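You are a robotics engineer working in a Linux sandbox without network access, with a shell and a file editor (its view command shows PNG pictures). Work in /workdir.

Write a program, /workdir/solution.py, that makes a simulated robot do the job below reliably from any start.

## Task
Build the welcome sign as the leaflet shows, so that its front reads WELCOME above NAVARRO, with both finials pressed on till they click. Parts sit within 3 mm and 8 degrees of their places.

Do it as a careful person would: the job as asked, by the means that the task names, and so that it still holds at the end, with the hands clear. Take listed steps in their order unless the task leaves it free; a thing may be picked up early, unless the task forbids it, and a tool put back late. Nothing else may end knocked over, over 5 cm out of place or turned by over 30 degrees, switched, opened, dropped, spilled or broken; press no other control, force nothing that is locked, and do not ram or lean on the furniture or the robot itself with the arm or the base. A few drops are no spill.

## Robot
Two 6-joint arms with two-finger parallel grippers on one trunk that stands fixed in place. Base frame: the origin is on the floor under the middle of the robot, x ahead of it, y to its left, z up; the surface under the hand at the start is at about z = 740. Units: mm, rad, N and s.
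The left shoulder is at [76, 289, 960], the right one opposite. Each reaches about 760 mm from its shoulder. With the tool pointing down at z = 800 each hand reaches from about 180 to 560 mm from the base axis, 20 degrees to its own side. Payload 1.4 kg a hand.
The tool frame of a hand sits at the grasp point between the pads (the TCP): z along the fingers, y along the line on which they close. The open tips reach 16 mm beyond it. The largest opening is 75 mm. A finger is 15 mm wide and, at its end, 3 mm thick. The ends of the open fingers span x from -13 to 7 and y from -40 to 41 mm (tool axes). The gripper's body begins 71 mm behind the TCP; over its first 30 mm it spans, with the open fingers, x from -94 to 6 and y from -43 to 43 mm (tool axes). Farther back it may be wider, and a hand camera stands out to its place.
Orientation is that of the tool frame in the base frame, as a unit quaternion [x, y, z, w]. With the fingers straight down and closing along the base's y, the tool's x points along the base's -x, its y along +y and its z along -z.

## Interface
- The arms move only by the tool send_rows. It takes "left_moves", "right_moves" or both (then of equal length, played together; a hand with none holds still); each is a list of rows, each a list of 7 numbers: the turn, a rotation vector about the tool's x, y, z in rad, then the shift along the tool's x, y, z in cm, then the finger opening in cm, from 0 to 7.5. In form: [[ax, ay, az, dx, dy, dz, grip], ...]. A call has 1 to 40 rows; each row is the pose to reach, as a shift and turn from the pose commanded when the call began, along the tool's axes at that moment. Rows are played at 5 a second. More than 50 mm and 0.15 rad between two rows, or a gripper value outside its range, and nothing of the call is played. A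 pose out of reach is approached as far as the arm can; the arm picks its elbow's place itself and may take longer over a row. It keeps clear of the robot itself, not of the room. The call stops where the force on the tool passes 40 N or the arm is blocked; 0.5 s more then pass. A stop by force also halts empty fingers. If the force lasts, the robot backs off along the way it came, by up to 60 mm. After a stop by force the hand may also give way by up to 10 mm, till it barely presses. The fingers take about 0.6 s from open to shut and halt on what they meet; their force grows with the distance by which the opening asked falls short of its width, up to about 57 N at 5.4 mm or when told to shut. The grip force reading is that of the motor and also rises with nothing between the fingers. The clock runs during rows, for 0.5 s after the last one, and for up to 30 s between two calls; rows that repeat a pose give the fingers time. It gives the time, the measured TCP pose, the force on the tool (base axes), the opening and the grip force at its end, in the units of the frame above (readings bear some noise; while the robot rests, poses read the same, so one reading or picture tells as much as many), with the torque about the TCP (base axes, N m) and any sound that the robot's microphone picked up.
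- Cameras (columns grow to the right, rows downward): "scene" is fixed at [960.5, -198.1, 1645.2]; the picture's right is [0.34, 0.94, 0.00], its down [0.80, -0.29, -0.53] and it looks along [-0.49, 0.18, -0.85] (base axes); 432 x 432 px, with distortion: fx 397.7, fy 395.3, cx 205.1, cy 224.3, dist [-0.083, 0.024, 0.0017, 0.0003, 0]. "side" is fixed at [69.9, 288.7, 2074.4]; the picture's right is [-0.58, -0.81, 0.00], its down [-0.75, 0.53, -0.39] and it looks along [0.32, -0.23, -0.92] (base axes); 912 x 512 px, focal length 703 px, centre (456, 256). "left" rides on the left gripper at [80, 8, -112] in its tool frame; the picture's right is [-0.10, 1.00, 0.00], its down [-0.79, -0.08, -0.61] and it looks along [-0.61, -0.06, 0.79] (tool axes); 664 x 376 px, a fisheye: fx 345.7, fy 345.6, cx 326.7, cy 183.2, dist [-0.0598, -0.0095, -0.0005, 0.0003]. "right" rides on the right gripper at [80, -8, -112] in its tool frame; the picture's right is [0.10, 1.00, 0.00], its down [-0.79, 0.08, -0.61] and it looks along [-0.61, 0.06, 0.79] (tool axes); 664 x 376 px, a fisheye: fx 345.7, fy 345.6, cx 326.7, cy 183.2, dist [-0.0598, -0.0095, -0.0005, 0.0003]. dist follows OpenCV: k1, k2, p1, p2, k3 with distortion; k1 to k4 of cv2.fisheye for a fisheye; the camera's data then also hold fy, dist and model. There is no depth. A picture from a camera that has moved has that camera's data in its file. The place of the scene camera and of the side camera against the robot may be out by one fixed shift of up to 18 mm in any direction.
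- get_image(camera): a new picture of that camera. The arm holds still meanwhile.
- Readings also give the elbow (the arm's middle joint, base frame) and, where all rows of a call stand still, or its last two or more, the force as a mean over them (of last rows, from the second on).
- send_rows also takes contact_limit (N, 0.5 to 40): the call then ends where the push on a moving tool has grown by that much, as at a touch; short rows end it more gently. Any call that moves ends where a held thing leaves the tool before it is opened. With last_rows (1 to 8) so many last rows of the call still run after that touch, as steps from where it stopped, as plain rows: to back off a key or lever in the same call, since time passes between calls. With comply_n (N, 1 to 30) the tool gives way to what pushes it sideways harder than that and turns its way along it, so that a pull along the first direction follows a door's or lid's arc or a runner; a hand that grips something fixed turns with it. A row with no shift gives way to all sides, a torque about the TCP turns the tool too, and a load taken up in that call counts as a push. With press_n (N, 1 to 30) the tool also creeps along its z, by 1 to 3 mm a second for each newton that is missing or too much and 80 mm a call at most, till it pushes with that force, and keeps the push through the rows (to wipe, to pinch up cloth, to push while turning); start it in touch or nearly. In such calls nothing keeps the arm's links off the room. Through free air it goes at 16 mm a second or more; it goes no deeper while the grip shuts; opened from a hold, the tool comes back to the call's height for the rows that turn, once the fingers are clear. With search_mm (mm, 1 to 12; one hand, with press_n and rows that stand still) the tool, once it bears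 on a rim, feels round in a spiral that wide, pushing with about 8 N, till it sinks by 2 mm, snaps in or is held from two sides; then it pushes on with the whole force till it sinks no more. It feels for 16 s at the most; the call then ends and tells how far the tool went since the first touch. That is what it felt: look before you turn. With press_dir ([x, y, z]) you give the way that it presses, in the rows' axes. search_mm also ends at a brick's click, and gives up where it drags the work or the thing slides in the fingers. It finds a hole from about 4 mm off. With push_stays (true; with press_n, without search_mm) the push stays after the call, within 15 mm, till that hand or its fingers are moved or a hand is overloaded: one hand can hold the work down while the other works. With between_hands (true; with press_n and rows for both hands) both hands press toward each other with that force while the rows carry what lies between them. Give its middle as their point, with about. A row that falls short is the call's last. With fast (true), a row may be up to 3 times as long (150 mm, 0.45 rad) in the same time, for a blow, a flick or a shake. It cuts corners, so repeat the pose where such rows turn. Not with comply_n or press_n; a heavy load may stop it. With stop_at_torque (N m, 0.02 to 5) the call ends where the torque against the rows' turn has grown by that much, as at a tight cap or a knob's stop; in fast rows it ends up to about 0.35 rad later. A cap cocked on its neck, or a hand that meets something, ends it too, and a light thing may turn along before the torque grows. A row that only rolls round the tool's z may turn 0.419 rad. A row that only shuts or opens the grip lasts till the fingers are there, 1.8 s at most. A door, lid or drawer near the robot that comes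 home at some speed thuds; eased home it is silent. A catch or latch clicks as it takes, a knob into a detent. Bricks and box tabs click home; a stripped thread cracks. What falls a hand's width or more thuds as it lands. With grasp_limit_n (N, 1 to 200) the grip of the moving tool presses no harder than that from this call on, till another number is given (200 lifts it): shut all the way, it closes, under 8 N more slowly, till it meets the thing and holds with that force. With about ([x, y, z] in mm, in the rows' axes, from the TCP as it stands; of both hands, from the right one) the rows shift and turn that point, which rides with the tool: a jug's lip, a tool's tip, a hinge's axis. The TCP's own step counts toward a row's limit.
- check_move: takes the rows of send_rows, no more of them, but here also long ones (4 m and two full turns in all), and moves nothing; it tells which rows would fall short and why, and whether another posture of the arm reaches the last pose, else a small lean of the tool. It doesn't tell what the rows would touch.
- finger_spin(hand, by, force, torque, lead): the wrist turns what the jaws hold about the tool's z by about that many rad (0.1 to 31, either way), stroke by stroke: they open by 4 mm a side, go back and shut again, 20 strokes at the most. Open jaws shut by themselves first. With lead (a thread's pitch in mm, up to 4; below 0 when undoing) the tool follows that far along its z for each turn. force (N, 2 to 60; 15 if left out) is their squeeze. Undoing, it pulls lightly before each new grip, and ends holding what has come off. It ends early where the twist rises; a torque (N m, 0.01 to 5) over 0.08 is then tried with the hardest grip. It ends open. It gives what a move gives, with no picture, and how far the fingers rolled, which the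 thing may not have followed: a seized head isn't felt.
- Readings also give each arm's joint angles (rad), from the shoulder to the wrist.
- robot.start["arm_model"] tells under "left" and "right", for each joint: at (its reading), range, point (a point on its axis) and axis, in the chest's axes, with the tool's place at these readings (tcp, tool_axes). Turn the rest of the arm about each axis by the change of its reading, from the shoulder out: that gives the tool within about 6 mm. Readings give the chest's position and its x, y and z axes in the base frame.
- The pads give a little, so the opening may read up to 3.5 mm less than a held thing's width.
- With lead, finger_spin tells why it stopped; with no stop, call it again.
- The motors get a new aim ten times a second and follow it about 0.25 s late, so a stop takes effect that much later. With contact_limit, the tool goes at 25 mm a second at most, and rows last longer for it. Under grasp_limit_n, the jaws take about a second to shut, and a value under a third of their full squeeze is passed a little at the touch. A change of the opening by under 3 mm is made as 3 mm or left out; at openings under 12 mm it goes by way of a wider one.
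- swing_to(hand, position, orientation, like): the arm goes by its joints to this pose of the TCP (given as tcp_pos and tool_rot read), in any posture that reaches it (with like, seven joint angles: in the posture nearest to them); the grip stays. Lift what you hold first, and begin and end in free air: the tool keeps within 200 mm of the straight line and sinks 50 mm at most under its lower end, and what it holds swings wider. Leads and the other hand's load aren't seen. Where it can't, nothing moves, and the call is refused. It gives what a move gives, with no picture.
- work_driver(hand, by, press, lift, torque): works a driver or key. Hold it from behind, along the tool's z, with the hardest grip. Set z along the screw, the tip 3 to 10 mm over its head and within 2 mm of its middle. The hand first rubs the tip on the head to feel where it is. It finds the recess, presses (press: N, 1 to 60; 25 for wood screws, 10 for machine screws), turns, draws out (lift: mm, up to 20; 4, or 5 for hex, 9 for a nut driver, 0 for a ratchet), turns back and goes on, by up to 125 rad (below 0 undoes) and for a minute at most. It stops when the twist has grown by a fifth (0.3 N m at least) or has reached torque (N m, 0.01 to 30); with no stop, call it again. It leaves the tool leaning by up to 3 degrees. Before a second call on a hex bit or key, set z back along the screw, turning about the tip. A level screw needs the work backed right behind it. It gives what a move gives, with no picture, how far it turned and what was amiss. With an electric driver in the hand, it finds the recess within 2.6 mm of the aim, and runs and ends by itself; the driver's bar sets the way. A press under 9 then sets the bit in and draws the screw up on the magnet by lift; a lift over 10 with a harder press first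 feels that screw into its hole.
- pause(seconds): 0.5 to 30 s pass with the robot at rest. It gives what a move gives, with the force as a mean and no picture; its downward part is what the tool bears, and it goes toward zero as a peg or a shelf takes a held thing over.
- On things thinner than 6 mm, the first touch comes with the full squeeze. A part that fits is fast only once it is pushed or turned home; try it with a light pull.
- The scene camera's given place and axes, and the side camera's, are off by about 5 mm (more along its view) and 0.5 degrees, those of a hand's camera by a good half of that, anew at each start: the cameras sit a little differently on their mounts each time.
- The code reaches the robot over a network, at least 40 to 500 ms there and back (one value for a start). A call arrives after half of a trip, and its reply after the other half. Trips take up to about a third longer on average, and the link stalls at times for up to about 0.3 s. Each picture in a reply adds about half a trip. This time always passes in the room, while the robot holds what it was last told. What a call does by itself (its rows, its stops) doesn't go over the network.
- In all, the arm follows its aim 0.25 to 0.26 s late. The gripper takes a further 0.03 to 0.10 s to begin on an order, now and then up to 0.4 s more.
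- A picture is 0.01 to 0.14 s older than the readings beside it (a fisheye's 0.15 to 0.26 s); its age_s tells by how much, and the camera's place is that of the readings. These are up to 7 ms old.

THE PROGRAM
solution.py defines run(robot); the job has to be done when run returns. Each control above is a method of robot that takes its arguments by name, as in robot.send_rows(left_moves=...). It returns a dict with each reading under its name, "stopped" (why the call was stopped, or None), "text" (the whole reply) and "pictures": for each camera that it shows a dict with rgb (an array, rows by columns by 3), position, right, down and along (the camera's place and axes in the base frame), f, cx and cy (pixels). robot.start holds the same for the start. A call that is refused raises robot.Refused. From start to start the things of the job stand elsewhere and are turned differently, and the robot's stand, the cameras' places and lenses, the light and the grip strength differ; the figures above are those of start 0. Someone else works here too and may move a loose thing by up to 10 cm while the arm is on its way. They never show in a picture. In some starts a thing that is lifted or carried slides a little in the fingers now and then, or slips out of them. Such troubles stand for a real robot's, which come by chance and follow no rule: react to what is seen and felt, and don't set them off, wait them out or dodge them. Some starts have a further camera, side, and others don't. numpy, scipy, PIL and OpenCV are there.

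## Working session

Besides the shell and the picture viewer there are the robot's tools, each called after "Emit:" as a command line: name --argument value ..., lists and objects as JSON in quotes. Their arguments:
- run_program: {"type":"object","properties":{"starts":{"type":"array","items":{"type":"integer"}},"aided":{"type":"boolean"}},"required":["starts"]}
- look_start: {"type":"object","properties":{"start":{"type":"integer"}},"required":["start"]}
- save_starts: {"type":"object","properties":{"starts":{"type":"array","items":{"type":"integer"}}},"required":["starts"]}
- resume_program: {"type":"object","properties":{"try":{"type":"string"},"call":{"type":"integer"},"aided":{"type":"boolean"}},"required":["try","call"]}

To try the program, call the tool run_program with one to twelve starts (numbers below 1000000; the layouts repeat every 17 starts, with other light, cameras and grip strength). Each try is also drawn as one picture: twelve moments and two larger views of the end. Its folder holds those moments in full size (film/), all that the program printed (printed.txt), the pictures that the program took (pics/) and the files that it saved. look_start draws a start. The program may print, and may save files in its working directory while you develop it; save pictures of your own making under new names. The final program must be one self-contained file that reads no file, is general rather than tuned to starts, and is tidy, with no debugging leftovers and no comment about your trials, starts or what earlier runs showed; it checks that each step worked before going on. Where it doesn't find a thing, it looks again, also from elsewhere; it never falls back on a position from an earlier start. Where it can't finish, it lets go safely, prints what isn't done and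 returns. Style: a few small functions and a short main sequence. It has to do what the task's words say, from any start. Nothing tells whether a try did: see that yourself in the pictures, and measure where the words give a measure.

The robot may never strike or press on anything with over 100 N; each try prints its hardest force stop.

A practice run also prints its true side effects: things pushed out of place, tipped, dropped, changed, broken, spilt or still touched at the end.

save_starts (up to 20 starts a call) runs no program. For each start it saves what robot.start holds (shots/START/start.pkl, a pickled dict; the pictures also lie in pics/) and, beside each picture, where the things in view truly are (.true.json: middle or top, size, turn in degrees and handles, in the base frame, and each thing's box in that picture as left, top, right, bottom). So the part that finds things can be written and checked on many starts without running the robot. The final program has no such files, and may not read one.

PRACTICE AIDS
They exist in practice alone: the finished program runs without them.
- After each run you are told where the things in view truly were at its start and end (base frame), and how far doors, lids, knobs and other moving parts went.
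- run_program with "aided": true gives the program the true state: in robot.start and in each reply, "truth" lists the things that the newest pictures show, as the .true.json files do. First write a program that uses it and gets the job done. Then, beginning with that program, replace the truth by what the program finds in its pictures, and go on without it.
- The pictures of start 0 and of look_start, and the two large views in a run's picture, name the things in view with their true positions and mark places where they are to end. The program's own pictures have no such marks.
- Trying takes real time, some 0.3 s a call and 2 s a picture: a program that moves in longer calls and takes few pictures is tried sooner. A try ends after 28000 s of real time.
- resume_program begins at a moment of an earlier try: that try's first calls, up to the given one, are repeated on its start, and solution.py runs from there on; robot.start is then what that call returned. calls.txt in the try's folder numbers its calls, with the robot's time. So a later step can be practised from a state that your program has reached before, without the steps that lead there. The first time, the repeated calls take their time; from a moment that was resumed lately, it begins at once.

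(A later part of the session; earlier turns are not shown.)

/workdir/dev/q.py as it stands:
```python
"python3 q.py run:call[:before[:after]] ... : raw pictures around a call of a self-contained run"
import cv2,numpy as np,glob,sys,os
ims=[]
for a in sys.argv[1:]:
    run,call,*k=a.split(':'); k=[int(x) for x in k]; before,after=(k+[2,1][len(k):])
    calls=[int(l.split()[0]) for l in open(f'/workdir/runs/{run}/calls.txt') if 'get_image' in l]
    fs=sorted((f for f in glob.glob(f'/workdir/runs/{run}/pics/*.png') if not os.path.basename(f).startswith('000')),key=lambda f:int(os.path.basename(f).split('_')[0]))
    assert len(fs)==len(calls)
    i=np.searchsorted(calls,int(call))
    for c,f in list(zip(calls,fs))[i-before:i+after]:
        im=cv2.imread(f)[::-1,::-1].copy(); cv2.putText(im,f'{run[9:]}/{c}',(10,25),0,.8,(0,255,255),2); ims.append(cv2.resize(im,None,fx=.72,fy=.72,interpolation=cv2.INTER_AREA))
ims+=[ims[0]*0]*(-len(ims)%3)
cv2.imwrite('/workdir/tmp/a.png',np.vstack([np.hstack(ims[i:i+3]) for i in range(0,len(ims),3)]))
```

View /workdir/runs/055_start142/film.png

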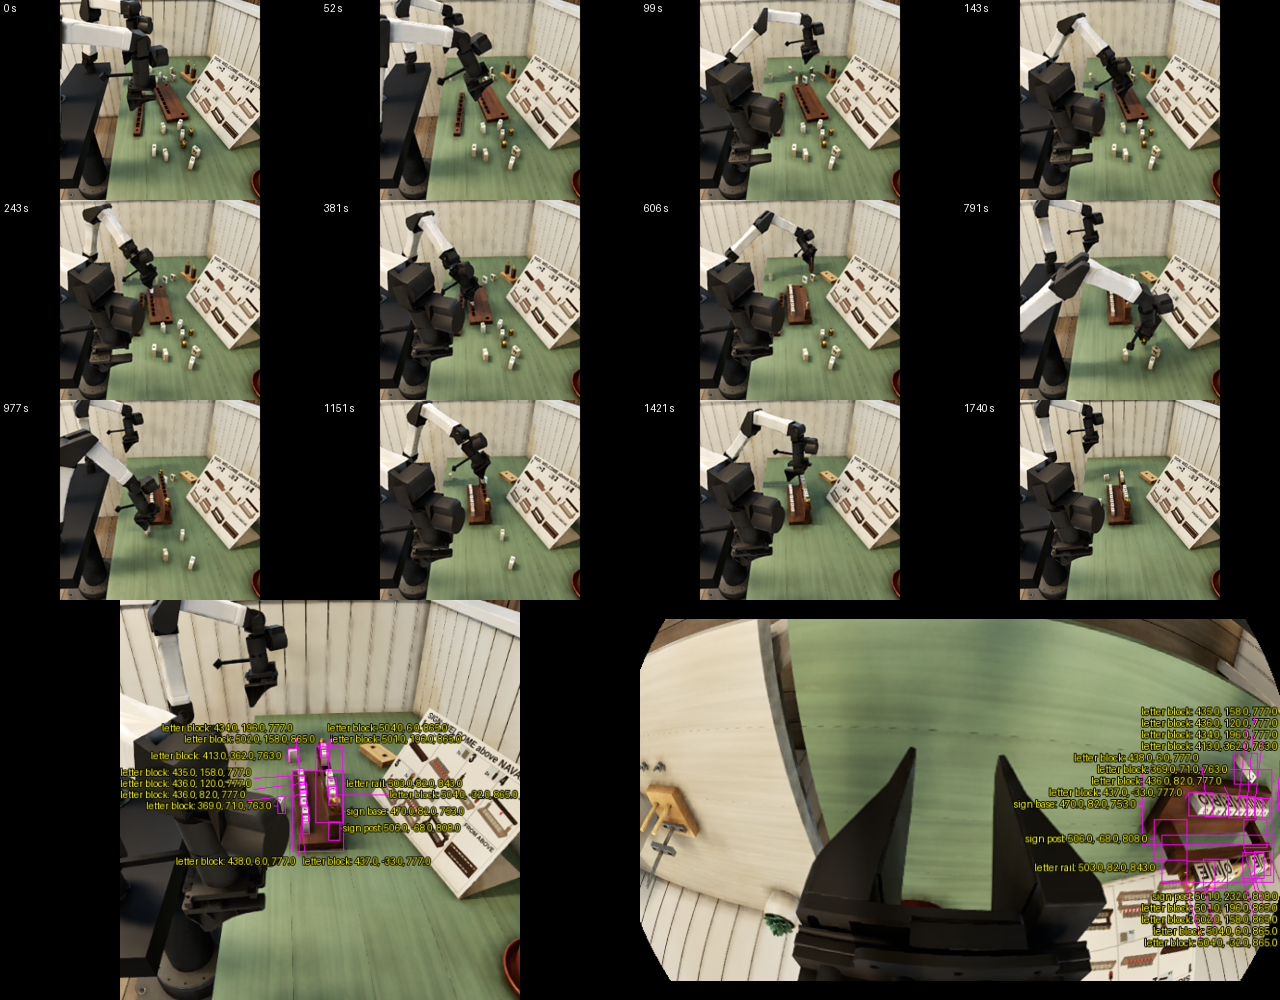

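```bash
cd /workdir; cat src/50_scene.py
```

```text
# ---------------------------------------------------------------- the scene

ROWS = "NAVARRO", "WELCOME"


def row(word, host, y):
    return [(BLOCK, letter, host, shift(PITCH * (i - 3), y, -SLOT_DEPTH)) for i, letter in enumerate(word)]


RAIL_SEAT = shift(0, ROW_Y, SHOULDER - TENON + 22)
STEPS = (  # in the leaflet's order: the part, its letter, what it goes into, and where
    row(ROWS[0], BASE, -ROW_Y) + [(POST, "", BASE, shift(x, ROW_Y, -TENON)) for x in (POST_X, -POST_X)]
    + [(RAIL, "", BASE, RAIL_SEAT)] + [(FINIAL, "", RAIL, shift(x)) for x in (-POST_X, POST_X)] + row(ROWS[1], RAIL, 0))


def steps_left(scene):
    return [(shape, letter, host, local) for shape, letter, host, local in STEPS if not any(
        part.host and part.host.shape is host and np.linalg.norm(part.local[:3, 3] - local[:3, 3]) < 10
        for part in scene.all(shape) if part.host not in scene.arms)]


BODY_POINTS = np.vstack([skin([-44, 0, -110], np.array([53, 50, 41]), 18), skin([-44, 0, -185], np.full(3, 33), 22)])


@functools.lru_cache(maxsize=None)
def hand_points(opening):
    """Points on the fingers, the gripper's body and the wrist, in the tool frame."""
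    z, back, thick = np.array(FINGER[::-1]).T
    rings = [(x, side * (opening / 2 + y), at) for at in (16, 8, 0, -8, -16, -26, -38, -50, -62)
             for x in np.linspace(min(np.interp(at, z, back), -11), 6.5, 4)
             for y in (0, np.interp(at, z, thick)) for side in (-1, 1)]
    return np.vstack([rings, BODY_POINTS])


def hand_corners(opening):
    """The fingertips, and the gripper's body with some room to spare."""
    return np.vstack([skin([-2, 0, 16], np.array([9, opening / 2 + 2, 0]), 99),
                      skin([-44, 0, -110], np.array([56, 53, 44]), 199)])


CAMERA_POINTS, CAMERA_CORNERS = (skin([0, 2, -9], np.array([20, 19, 16]), gap) for gap in (12, 99))


def on_map(chart, points):
    """A map's values under the points."""
    return chart[np.clip(np.int32((points[..., 1] - MAP_Y[0]) / CELL), 0, len(MAP_Y) - 1),
                 np.clip(np.int32((points[..., 0] - MAP_X[0]) / CELL), 0, len(MAP_X) - 1)]


def depth_in(mask):
    """How far each place lies inside the mask, in mm; below 0 outside it."""
    inside, outside = (cv2.distanceTransform(np.uint8(m), cv2.DIST_L2, 5) for m in (mask, ~mask))
    return np.clip(inside - outside, -200, 200) * CELL


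class Scene:
    """The arms, the table and the parts on it."""

    def __init__(self, arms, base):
        self.arms, self.base = arms, Part(BASE, base)
        self.parts, self.last_seen, self.tried, self.finished = [self.base], None, [], False
        self.from_edge = self.from_leaflet = self.area = None

    def chart(self, views):
        """Maps the table's top, and the leaflet that stands on it."""
        green = cv2.morphologyEx(np.uint8(column_map(views, GREEN, [0]) > 0.5), cv2.MORPH_OPEN, np.ones((5, 5)))
        outline = max(cv2.findContours(green, cv2.RETR_EXTERNAL, cv2.CHAIN_APPROX_SIMPLE)[0], key=cv2.contourArea)
        table = cv2.fillConvexPoly(np.zeros_like(green), cv2.convexHull(outline), 1) > 0
        paper = table & (green == 0) & (cv2.blur(column_map(views, WHITE, [0]), (31, 31)) > 0.33)
        self.from_edge = depth_in(table)
        self.from_leaflet = -depth_in((green == 0) & (depth_in(depth_in(paper) > 35) > -52))
        reach = np.min([from_point((60, 300 * arm_side)) for arm_side in (-1, 1)], axis=0)
        in_reach = (reach < 800) & (np.abs(MAP_Y) < 620)[:, None]
        self.area = np.float32((self.from_edge > 14) & (self.from_leaflet > 12) & in_reach)

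    def nearer_arm(self, point):
        return self.arms[int(point[1] < 0)]

    def all(self, shape):
        return [part for part in self.parts if part.shape is shape]

    def loose(self, shape, letter):
        """The parts of a kind that are not yet in the sign, from left to right."""
        return sorted((part for part in self.all(shape) if part.letter == letter and not part.host),
                      key=lambda part: -part.middle[1])

    def behind_sign(self, where):
        return (inv(self.base.pose) @ where)[1, 3] > 60

    def others(self, *parts):
        return [part for part in self.parts if part not in parts]

    def riders(self, host, *left_out):
        """The parts that sit in the base or in the rail, but for the rail itself. The posts sit in both."""
        return [part for part in self.others(*self.all(RAIL), *left_out)
                if part.host is host or (part.shape is POST and part.host is host.host is self.base)]

    def floors(self, area):
        """The heights above the table at which a loose part may lie, each with its share of an area."""
        decks = [self.base] + [rail for rail in self.all(RAIL) if rail.host]
        tops = [(deck.pose[2, 3] - TABLE, distances(plane(shift(z=deck.middle[2]), MAP_X, MAP_Y), deck)) for deck in decks]
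        return [(0, area * (tops[0][1] > -10))] + [(floor, area * (beyond < 12)) for floor, beyond in tops]

    def incomplete(self):
        return [shape.name for shape in STOCK if shape is not HOLDER and lacking(self.parts, shape)]

    def empty_seats(self):
        return [(shape, host.pose @ local) for shape, _, kind, local in steps_left(self) for host in self.all(kind)]

    def name_letters(self):
        """Shares out the sign's letters among the blocks so that their scores agree best."""
        blocks, letters = self.all(BLOCK), "".join(ROWS)
        scores = [[block.scores[list(GLYPHS).index(letter)] for letter in letters] for block in blocks]
        for block, letter in zip(*linear_sum_assignment(np.reshape(scores, (-1, len(letters))), maximize=True)):
            blocks[block].letter = letters[letter]

    def forget(self, part):
        log("lost", part, part.pose)
        self.last_seen = part.middle
        if part.host in self.arms:
            part.host.held = None
        for other in self.parts:
            if other.host is part:
                other.put(other.pose)
        self.parts.remove(part)

    def review(self, view, *sighted):
        """Forgets the loose parts that are gone from their places."""
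        for part in self.others(self.base, *sighted):
            if not part.host and cover(view, part.shape.solids[0], part.pose, self.others(part)) < 0.3:
                self.forget(part)

    def room(self, points, ignore=()):
        """How far the nearest of the points is from the table, the leaflet and the parts."""
        height = points[:, 2] - TABLE
        room = height.min() + 4
        if self.from_leaflet is not None:
            room = min(room, (on_map(self.from_leaflet, points) + 0.25 * height).min())
        low, high = points.min(0) - 30, points.max(0) + 30
        for part in self.others(*ignore):
            reach = np.linalg.norm(part.shape.solids[0].half) + 40
            if (low - reach < part.middle).all() and (part.middle < high + reach).all():
                room = min(room, distances(points, part).min())
        return room

    def room_for_hand(self, arm, tool, opening, ignore=()):
        points = np.vstack([hand_points(round(opening)), apply(arm.mount, CAMERA_POINTS)])
        if arm.held:
            points, ignore = np.vstack([points, apply(arm.held.local, arm.held.shape.points)]), (*ignore, arm.held)
        return self.room(apply(tool, points), ignore)

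    def room_for_body(self, arm, tool, part):
        """How far the gripper's body and the camera stay from all parts but this one."""
        points = apply(tool, np.vstack([BODY_POINTS, apply(arm.mount, CAMERA_POINTS)]))
        return min(distances(points, other).min() for other in self.others(part))

    def hidden(self, arm, tool, part, where):
        """The share of a part at this pose that the others hide from the hand's camera."""
        return blocked(apply(where, part.shape.points), (tool @ arm.mount)[:3, 3], self.others(part)).mean()


def sight(scene, view, part, doubt, riders=(), axes=np.eye(3), guesses=(), sure=0.88):
    """Corrects a part's pose from a view of it and of its riders; False if the view does not show it there.

    Unless the fit is sure, the further guesses are tried too, and one that is clearly better is taken.
    """
    shape, others = together(part, riders), scene.others(part, *riders)
    near, far = (Fit([view], shape, part.pose, np.multiply(doubt, times), others, axes) for times in (1, 2.5))
    best = far if far.share > near.share + 0.07 else near
    if not best.good(sure, 18):
        fits = (Fit([view], shape, guess, np.multiply(doubt, 2), others, axes) for guess in guesses)
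        better = [fit for fit in fits
                  if fit.good(max(best.share + 0.05, 0.6 if riders else 0.68), 18) and fit.met > 1.1 * best.met]
        best = max(better, key=lambda fit: fit.met, default=best)
    log("   sight", part, step_of(inv(part.pose) @ best.pose), best.share, best.count)
    seen = best.good(shape.least - 0.1, 18)
    if seen:
        part.put(best.pose, part.host)
    return seen


def slots_off(part):
    """The poses of a part with slots that differ from the known one by whole slots, and so look much like it."""
    return [part.pose @ shift(PITCH * i) for i in (-3, -2, -1, 1, 2, 3) if part.shape.holes]


def travel(scene, arm, goal):
    """Takes the hand to a pose by the lowest way that clears everything, with the other hand at rest."""
    for other in scene.arms:
        if other is not arm and goal is not arm.rest and other.goal is not other.rest:
            travel(scene, other, other.rest)
    opening = arm.opening if arm.held else max(arm.opening, arm.grip)
    ends = [(M[:3, 3], scene.room_for_hand(arm, M, opening) - 3) for M in (arm.goal, goal)]
    spares = {}
    for height in np.arange(min(arm.goal[2, 3], goal[2, 3]), 1060, 25):
        angles = arm.way_over(goal, height)
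        tools = [arm.tool_at(q) for q in np.vstack([angles, (angles[1:] + angles[:-1]) / 2])]
        spare = min(scene.room_for_hand(arm, tool, opening)
                    - min(20, *(room + 0.4 * np.linalg.norm(tool[:3, 3] - end) for end, room in ends)) for tool in tools)
        spares[height] = min(spare, 3 * (arm.from_robot(angles).min() - min(arm.from_robot(angles[[0, -1]]).min() - 1, 8)))
        if spares[height] >= 0:
            break
    height = max(spares, key=spares.get)
    if arm.too_near(arm.way_over(goal, height)) and goal is not arm.ahead and arm.goal is not arm.ahead:
        travel(scene, arm, arm.ahead)
        travel(scene, arm, goal)
    else:
        arm.swing(goal, height)


def bearing(arm, point):
    """The direction of a point from the arm's shoulder, in degrees."""
    return np.degrees(np.arctan2(point[1] - 300 * arm.side, point[0] - 60))


def outlook(scene, arm, point, swerve, height):
    """A tool pose from which the camera looks down on a point as steeply as it can, or None."""
    yaw = bearing(arm, point) + swerve
    for outward, rise, lean in itertools.product((0, 30, 60, 100), (0, 35, 70), range(-22, 45, 4)):
        near, far = (looking_at(arm, point + [outward, 0, 0], yaw, lean, distance) for distance in (0, 1))
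        goal = near + (far - near) * (height + rise - near[2, 3]) / (far - near)[2, 3]
        if arm.leeway(goal) > 5 and scene.room_for_hand(arm, goal, OPEN) > 20:
            return goal


def look_at(scene, arm, points, swerves=(0,)):
    """Views of these points, each from these sides, with the fingers wide open unless they hold something."""
    views, arm.grip = [], 0 if arm.held else OPEN
    for point, swerve in itertools.product(points, swerves):
        goal = outlook(scene, arm, point, swerve, max(TABLE + 175, point[2] + 110))
        if goal is not None:
            travel(scene, arm, goal)
            views.append(arm.look())
    return views


def look_everywhere(scene, scatter):
    grid = np.array([(350, -190), (350, -50), (330, 130), (210, 110), (210, -50), (210, -190), (20, -120)])
    views = []
    for arm in scene.arms:
        points = np.c_[(grid + DICE.uniform(-scatter, scatter, grid.shape)) * [-arm.side, 1], np.full(len(grid), -16)]
        views += look_at(scene, arm, apply(scene.base.pose, points), [DICE.uniform(-scatter, scatter) / 2])
    return views


def look_around(scene, point):
    points = np.array([(0, 0, 0), (-50, 80, 0), (70, 0, 0), (-50, -80, 0)]) + [*point[:2], TABLE + 10]
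    return look_at(scene, scene.nearer_arm(point), points)


def locate_base(scene, views):
    """Corrects the base's pose from the best view of it, even if it has gone far."""
    base = scene.base
    for view in best_views(views, BASE, base.pose)[:3]:
        if sight(scene, view, base, (5, 5, 2, 0.4, 0.4, 2), scene.riders(base), guesses=slots_off(base) + base_spots(view)):
            return base.put(level(base.pose, TABLE + 26))


def look_into(scene, spot, swerve):
    """Looks closely at a place where a part may stand, lie or lean: on the table, on the sign or in its seat.

    The loose parts around it may have been knocked, and are made sure of first.
    """
    log("stray", spot)
    views = look_at(scene, scene.nearer_arm(spot), [spot], np.array([-30, 0, 30]) + swerve)
    for part in scene.parts[1:]:
        if not part.host and np.linalg.norm(part.middle - spot) < 110 and len(best_views(views, part.shape, part.pose)) > 1:
            fits = fits_near(views, part.shape, part.pose, FLAT, scene.others(part))[1]
            part.put(fits[0].pose) if fits else scene.forget(part)
    groups = [(shape, [where]) for shape, where in scene.empty_seats() if np.linalg.norm((where[:3, 3] - spot)[:2]) < 150]
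    for floor, area in scene.floors(scene.area * (from_point(spot) < 170)):
        if (area * (from_point(spot) < 60)).any():
            groups += guesses_for(views, scene.parts, area, STANDING + FALLEN, floor)
    seen = [part for doubt in (FLAT, PROPPED) for part in sightings(views, scene.parts, groups, doubt)]
    admit(scene.parts, sorted(seen, key=lambda part: -part.support))


def survey(scene):
    """Looks for the parts whose places are not known, until all are found. One that got lost is looked at closely."""
    for attempt in range(5):
        if not scene.incomplete():
            break
        lost, swerve = scene.last_seen is not None, DICE.uniform(-10, 10) * attempt
        views = look_around(scene, scene.last_seen) if lost and attempt == 0 else look_everywhere(scene, 15 * attempt)
        if scene.area is None:
            scene.chart(views)
        locate_base(scene, views)
        for view in views:
            scene.review(view)
        area = scene.area.copy()
        groups = guesses_for(views, scene.parts, area, LARGE if lost else STANDING)
        admit(scene.parts, sightings(views, scene.parts, groups, UPRIGHT))
        for _ in range(6):
            spot = stray(views, scene.parts, scene.floors(area))
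            if spot is not None:
                look_into(scene, spot, swerve)
                area[from_point(spot) < 45] = 0
        if lost and scene.incomplete():
            look_into(scene, scene.last_seen, swerve)
    if scene.incomplete():
        raise Stuck("could not find every " + " and ".join(scene.incomplete()))
    scene.name_letters()
```

```bash
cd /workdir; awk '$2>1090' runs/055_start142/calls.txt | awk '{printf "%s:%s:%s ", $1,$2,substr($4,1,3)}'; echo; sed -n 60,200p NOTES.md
```

```text
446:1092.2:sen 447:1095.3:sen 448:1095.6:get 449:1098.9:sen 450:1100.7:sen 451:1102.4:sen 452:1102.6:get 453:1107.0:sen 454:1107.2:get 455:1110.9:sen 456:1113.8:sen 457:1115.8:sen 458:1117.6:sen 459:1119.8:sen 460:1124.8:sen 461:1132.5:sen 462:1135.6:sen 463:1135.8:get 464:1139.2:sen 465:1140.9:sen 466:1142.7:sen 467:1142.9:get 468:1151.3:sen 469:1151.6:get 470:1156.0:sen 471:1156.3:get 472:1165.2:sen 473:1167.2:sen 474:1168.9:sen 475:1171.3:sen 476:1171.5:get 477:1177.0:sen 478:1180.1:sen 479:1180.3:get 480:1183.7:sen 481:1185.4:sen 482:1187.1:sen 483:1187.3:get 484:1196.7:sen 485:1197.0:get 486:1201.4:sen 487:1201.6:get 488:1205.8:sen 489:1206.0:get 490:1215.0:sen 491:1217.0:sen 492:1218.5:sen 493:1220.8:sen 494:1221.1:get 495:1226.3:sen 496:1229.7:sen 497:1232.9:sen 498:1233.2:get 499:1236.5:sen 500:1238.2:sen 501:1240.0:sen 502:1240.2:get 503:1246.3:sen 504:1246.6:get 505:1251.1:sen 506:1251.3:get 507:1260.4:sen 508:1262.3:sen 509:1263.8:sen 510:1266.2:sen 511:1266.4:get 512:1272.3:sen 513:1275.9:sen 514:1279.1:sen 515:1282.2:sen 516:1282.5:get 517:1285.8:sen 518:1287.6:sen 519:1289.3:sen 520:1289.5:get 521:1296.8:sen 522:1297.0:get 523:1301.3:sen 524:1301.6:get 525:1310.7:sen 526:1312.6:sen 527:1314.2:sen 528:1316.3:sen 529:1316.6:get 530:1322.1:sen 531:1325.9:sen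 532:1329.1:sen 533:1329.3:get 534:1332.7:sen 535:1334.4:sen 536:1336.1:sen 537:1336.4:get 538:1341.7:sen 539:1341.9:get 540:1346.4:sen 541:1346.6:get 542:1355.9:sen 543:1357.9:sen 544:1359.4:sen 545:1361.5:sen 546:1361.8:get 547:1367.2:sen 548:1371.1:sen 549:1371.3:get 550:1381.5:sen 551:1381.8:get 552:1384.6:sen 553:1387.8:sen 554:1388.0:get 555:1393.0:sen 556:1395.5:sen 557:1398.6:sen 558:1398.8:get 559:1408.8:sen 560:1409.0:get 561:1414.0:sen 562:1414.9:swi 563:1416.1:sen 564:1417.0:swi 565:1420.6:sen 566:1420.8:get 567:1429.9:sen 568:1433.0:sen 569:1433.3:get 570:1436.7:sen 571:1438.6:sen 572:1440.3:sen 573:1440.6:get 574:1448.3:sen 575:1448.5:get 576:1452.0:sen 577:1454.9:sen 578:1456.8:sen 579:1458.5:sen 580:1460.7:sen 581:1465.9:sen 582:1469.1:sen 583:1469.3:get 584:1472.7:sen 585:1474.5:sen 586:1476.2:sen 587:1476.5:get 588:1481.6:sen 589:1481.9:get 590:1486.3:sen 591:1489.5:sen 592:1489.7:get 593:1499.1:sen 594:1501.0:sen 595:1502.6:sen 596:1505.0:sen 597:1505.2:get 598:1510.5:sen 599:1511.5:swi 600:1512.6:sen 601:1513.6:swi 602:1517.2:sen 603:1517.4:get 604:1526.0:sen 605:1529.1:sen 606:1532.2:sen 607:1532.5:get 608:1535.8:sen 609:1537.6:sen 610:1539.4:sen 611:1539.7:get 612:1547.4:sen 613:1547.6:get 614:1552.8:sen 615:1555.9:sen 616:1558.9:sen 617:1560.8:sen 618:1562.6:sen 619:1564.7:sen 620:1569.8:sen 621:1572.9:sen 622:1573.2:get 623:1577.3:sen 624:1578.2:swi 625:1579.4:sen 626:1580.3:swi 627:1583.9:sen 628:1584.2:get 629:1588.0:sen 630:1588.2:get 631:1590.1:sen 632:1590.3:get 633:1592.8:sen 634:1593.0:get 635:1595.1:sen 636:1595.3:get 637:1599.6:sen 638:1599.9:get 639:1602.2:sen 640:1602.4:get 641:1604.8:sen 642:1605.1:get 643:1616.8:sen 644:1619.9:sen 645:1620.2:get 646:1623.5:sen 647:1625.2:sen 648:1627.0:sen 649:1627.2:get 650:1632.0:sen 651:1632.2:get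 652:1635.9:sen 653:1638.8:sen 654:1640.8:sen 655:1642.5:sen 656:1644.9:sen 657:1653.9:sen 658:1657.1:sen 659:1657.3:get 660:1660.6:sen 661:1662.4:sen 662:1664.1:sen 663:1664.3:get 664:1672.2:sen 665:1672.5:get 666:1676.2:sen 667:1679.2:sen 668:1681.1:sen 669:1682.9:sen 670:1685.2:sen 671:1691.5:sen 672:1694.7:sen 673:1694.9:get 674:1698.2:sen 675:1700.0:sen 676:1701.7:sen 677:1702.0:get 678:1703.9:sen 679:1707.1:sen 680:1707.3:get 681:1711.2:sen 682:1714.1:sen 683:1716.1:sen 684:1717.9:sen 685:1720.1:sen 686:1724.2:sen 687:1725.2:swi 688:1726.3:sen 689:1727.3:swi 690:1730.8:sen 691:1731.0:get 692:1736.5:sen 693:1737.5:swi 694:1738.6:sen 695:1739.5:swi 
```

```bash
cd /workdir/dev; python3 q.py 055_start142:548:1:14
```

```text
(no output)
```

View /workdir/tmp/a.png

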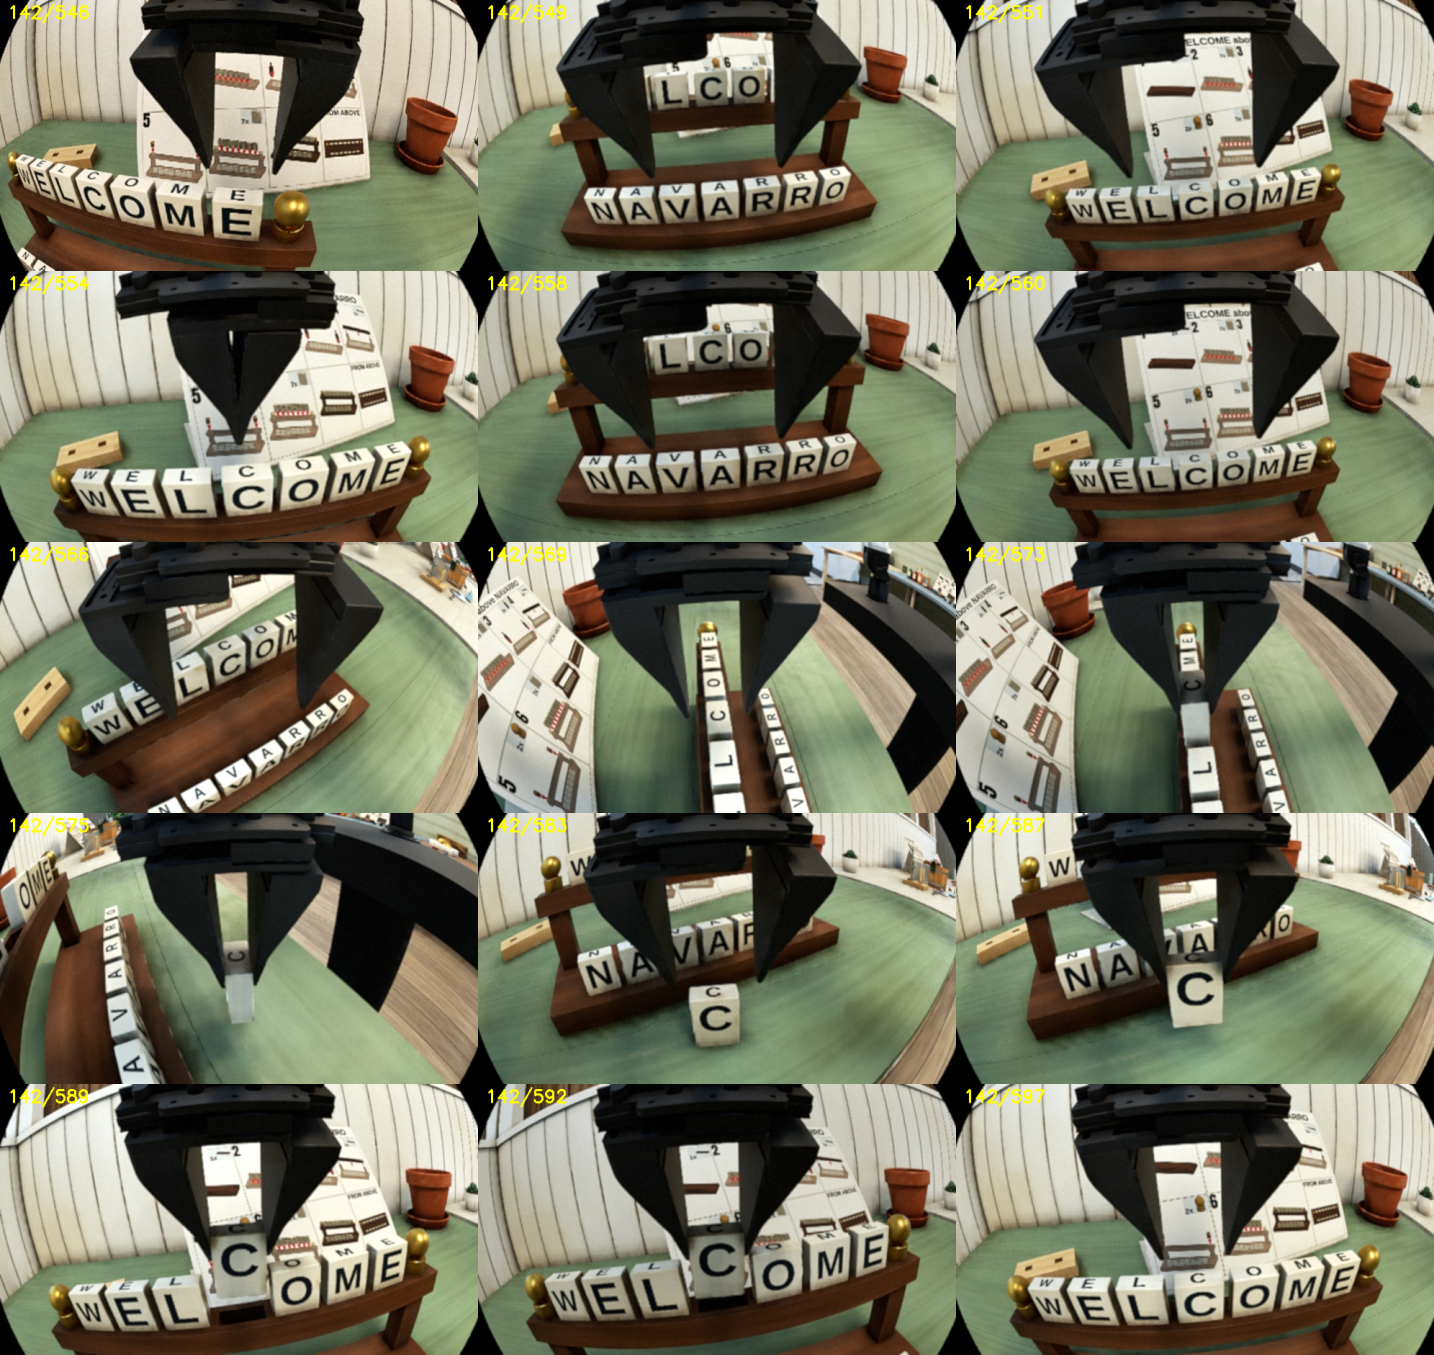

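```bash
cd /workdir/dev; python3 q.py 055_start142:603:0:21; cp ../tmp/a.png ../tmp/b.png
cat > /tmp/z.py <<'E'
import cv2,numpy as np,glob,os
run='055_start142'
calls=[int(l.split()[0]) for l in open(f'/workdir/runs/{run}/calls.txt') if 'get_image' in l]
fs=sorted((f for f in glob.glob(f'/workdir/runs/{run}/pics/*.png') if not os.path.basename(f).startswith('000')),key=lambda f:int(os.path.basename(f).split('_')[0]))
d=dict(zip(calls,fs)); ims=[]
for c in (511,551,554,560,597):
    im=cv2.imread(d[c])[::-1,::-1][215:376,90:620]; im=cv2.resize(im,None,fx=2,fy=2,interpolation=cv2.INTER_CUBIC); cv2.putText(im,str(c),(10,25),0,.8,(0,255,255),2); ims.append(im); print(c,d[c])
cv2.imwrite('/workdir/tmp/a.png',np.vstack(ims))
E
python3 /tmp/z.py
```

```text
511 /workdir/runs/055_start142/pics/570_right.png
551 /workdir/runs/055_start142/pics/612_left.png
554 /workdir/runs/055_start142/pics/615_left.png
560 /workdir/runs/055_start142/pics/621_left.png
597 /workdir/runs/055_start142/pics/660_left.png
```

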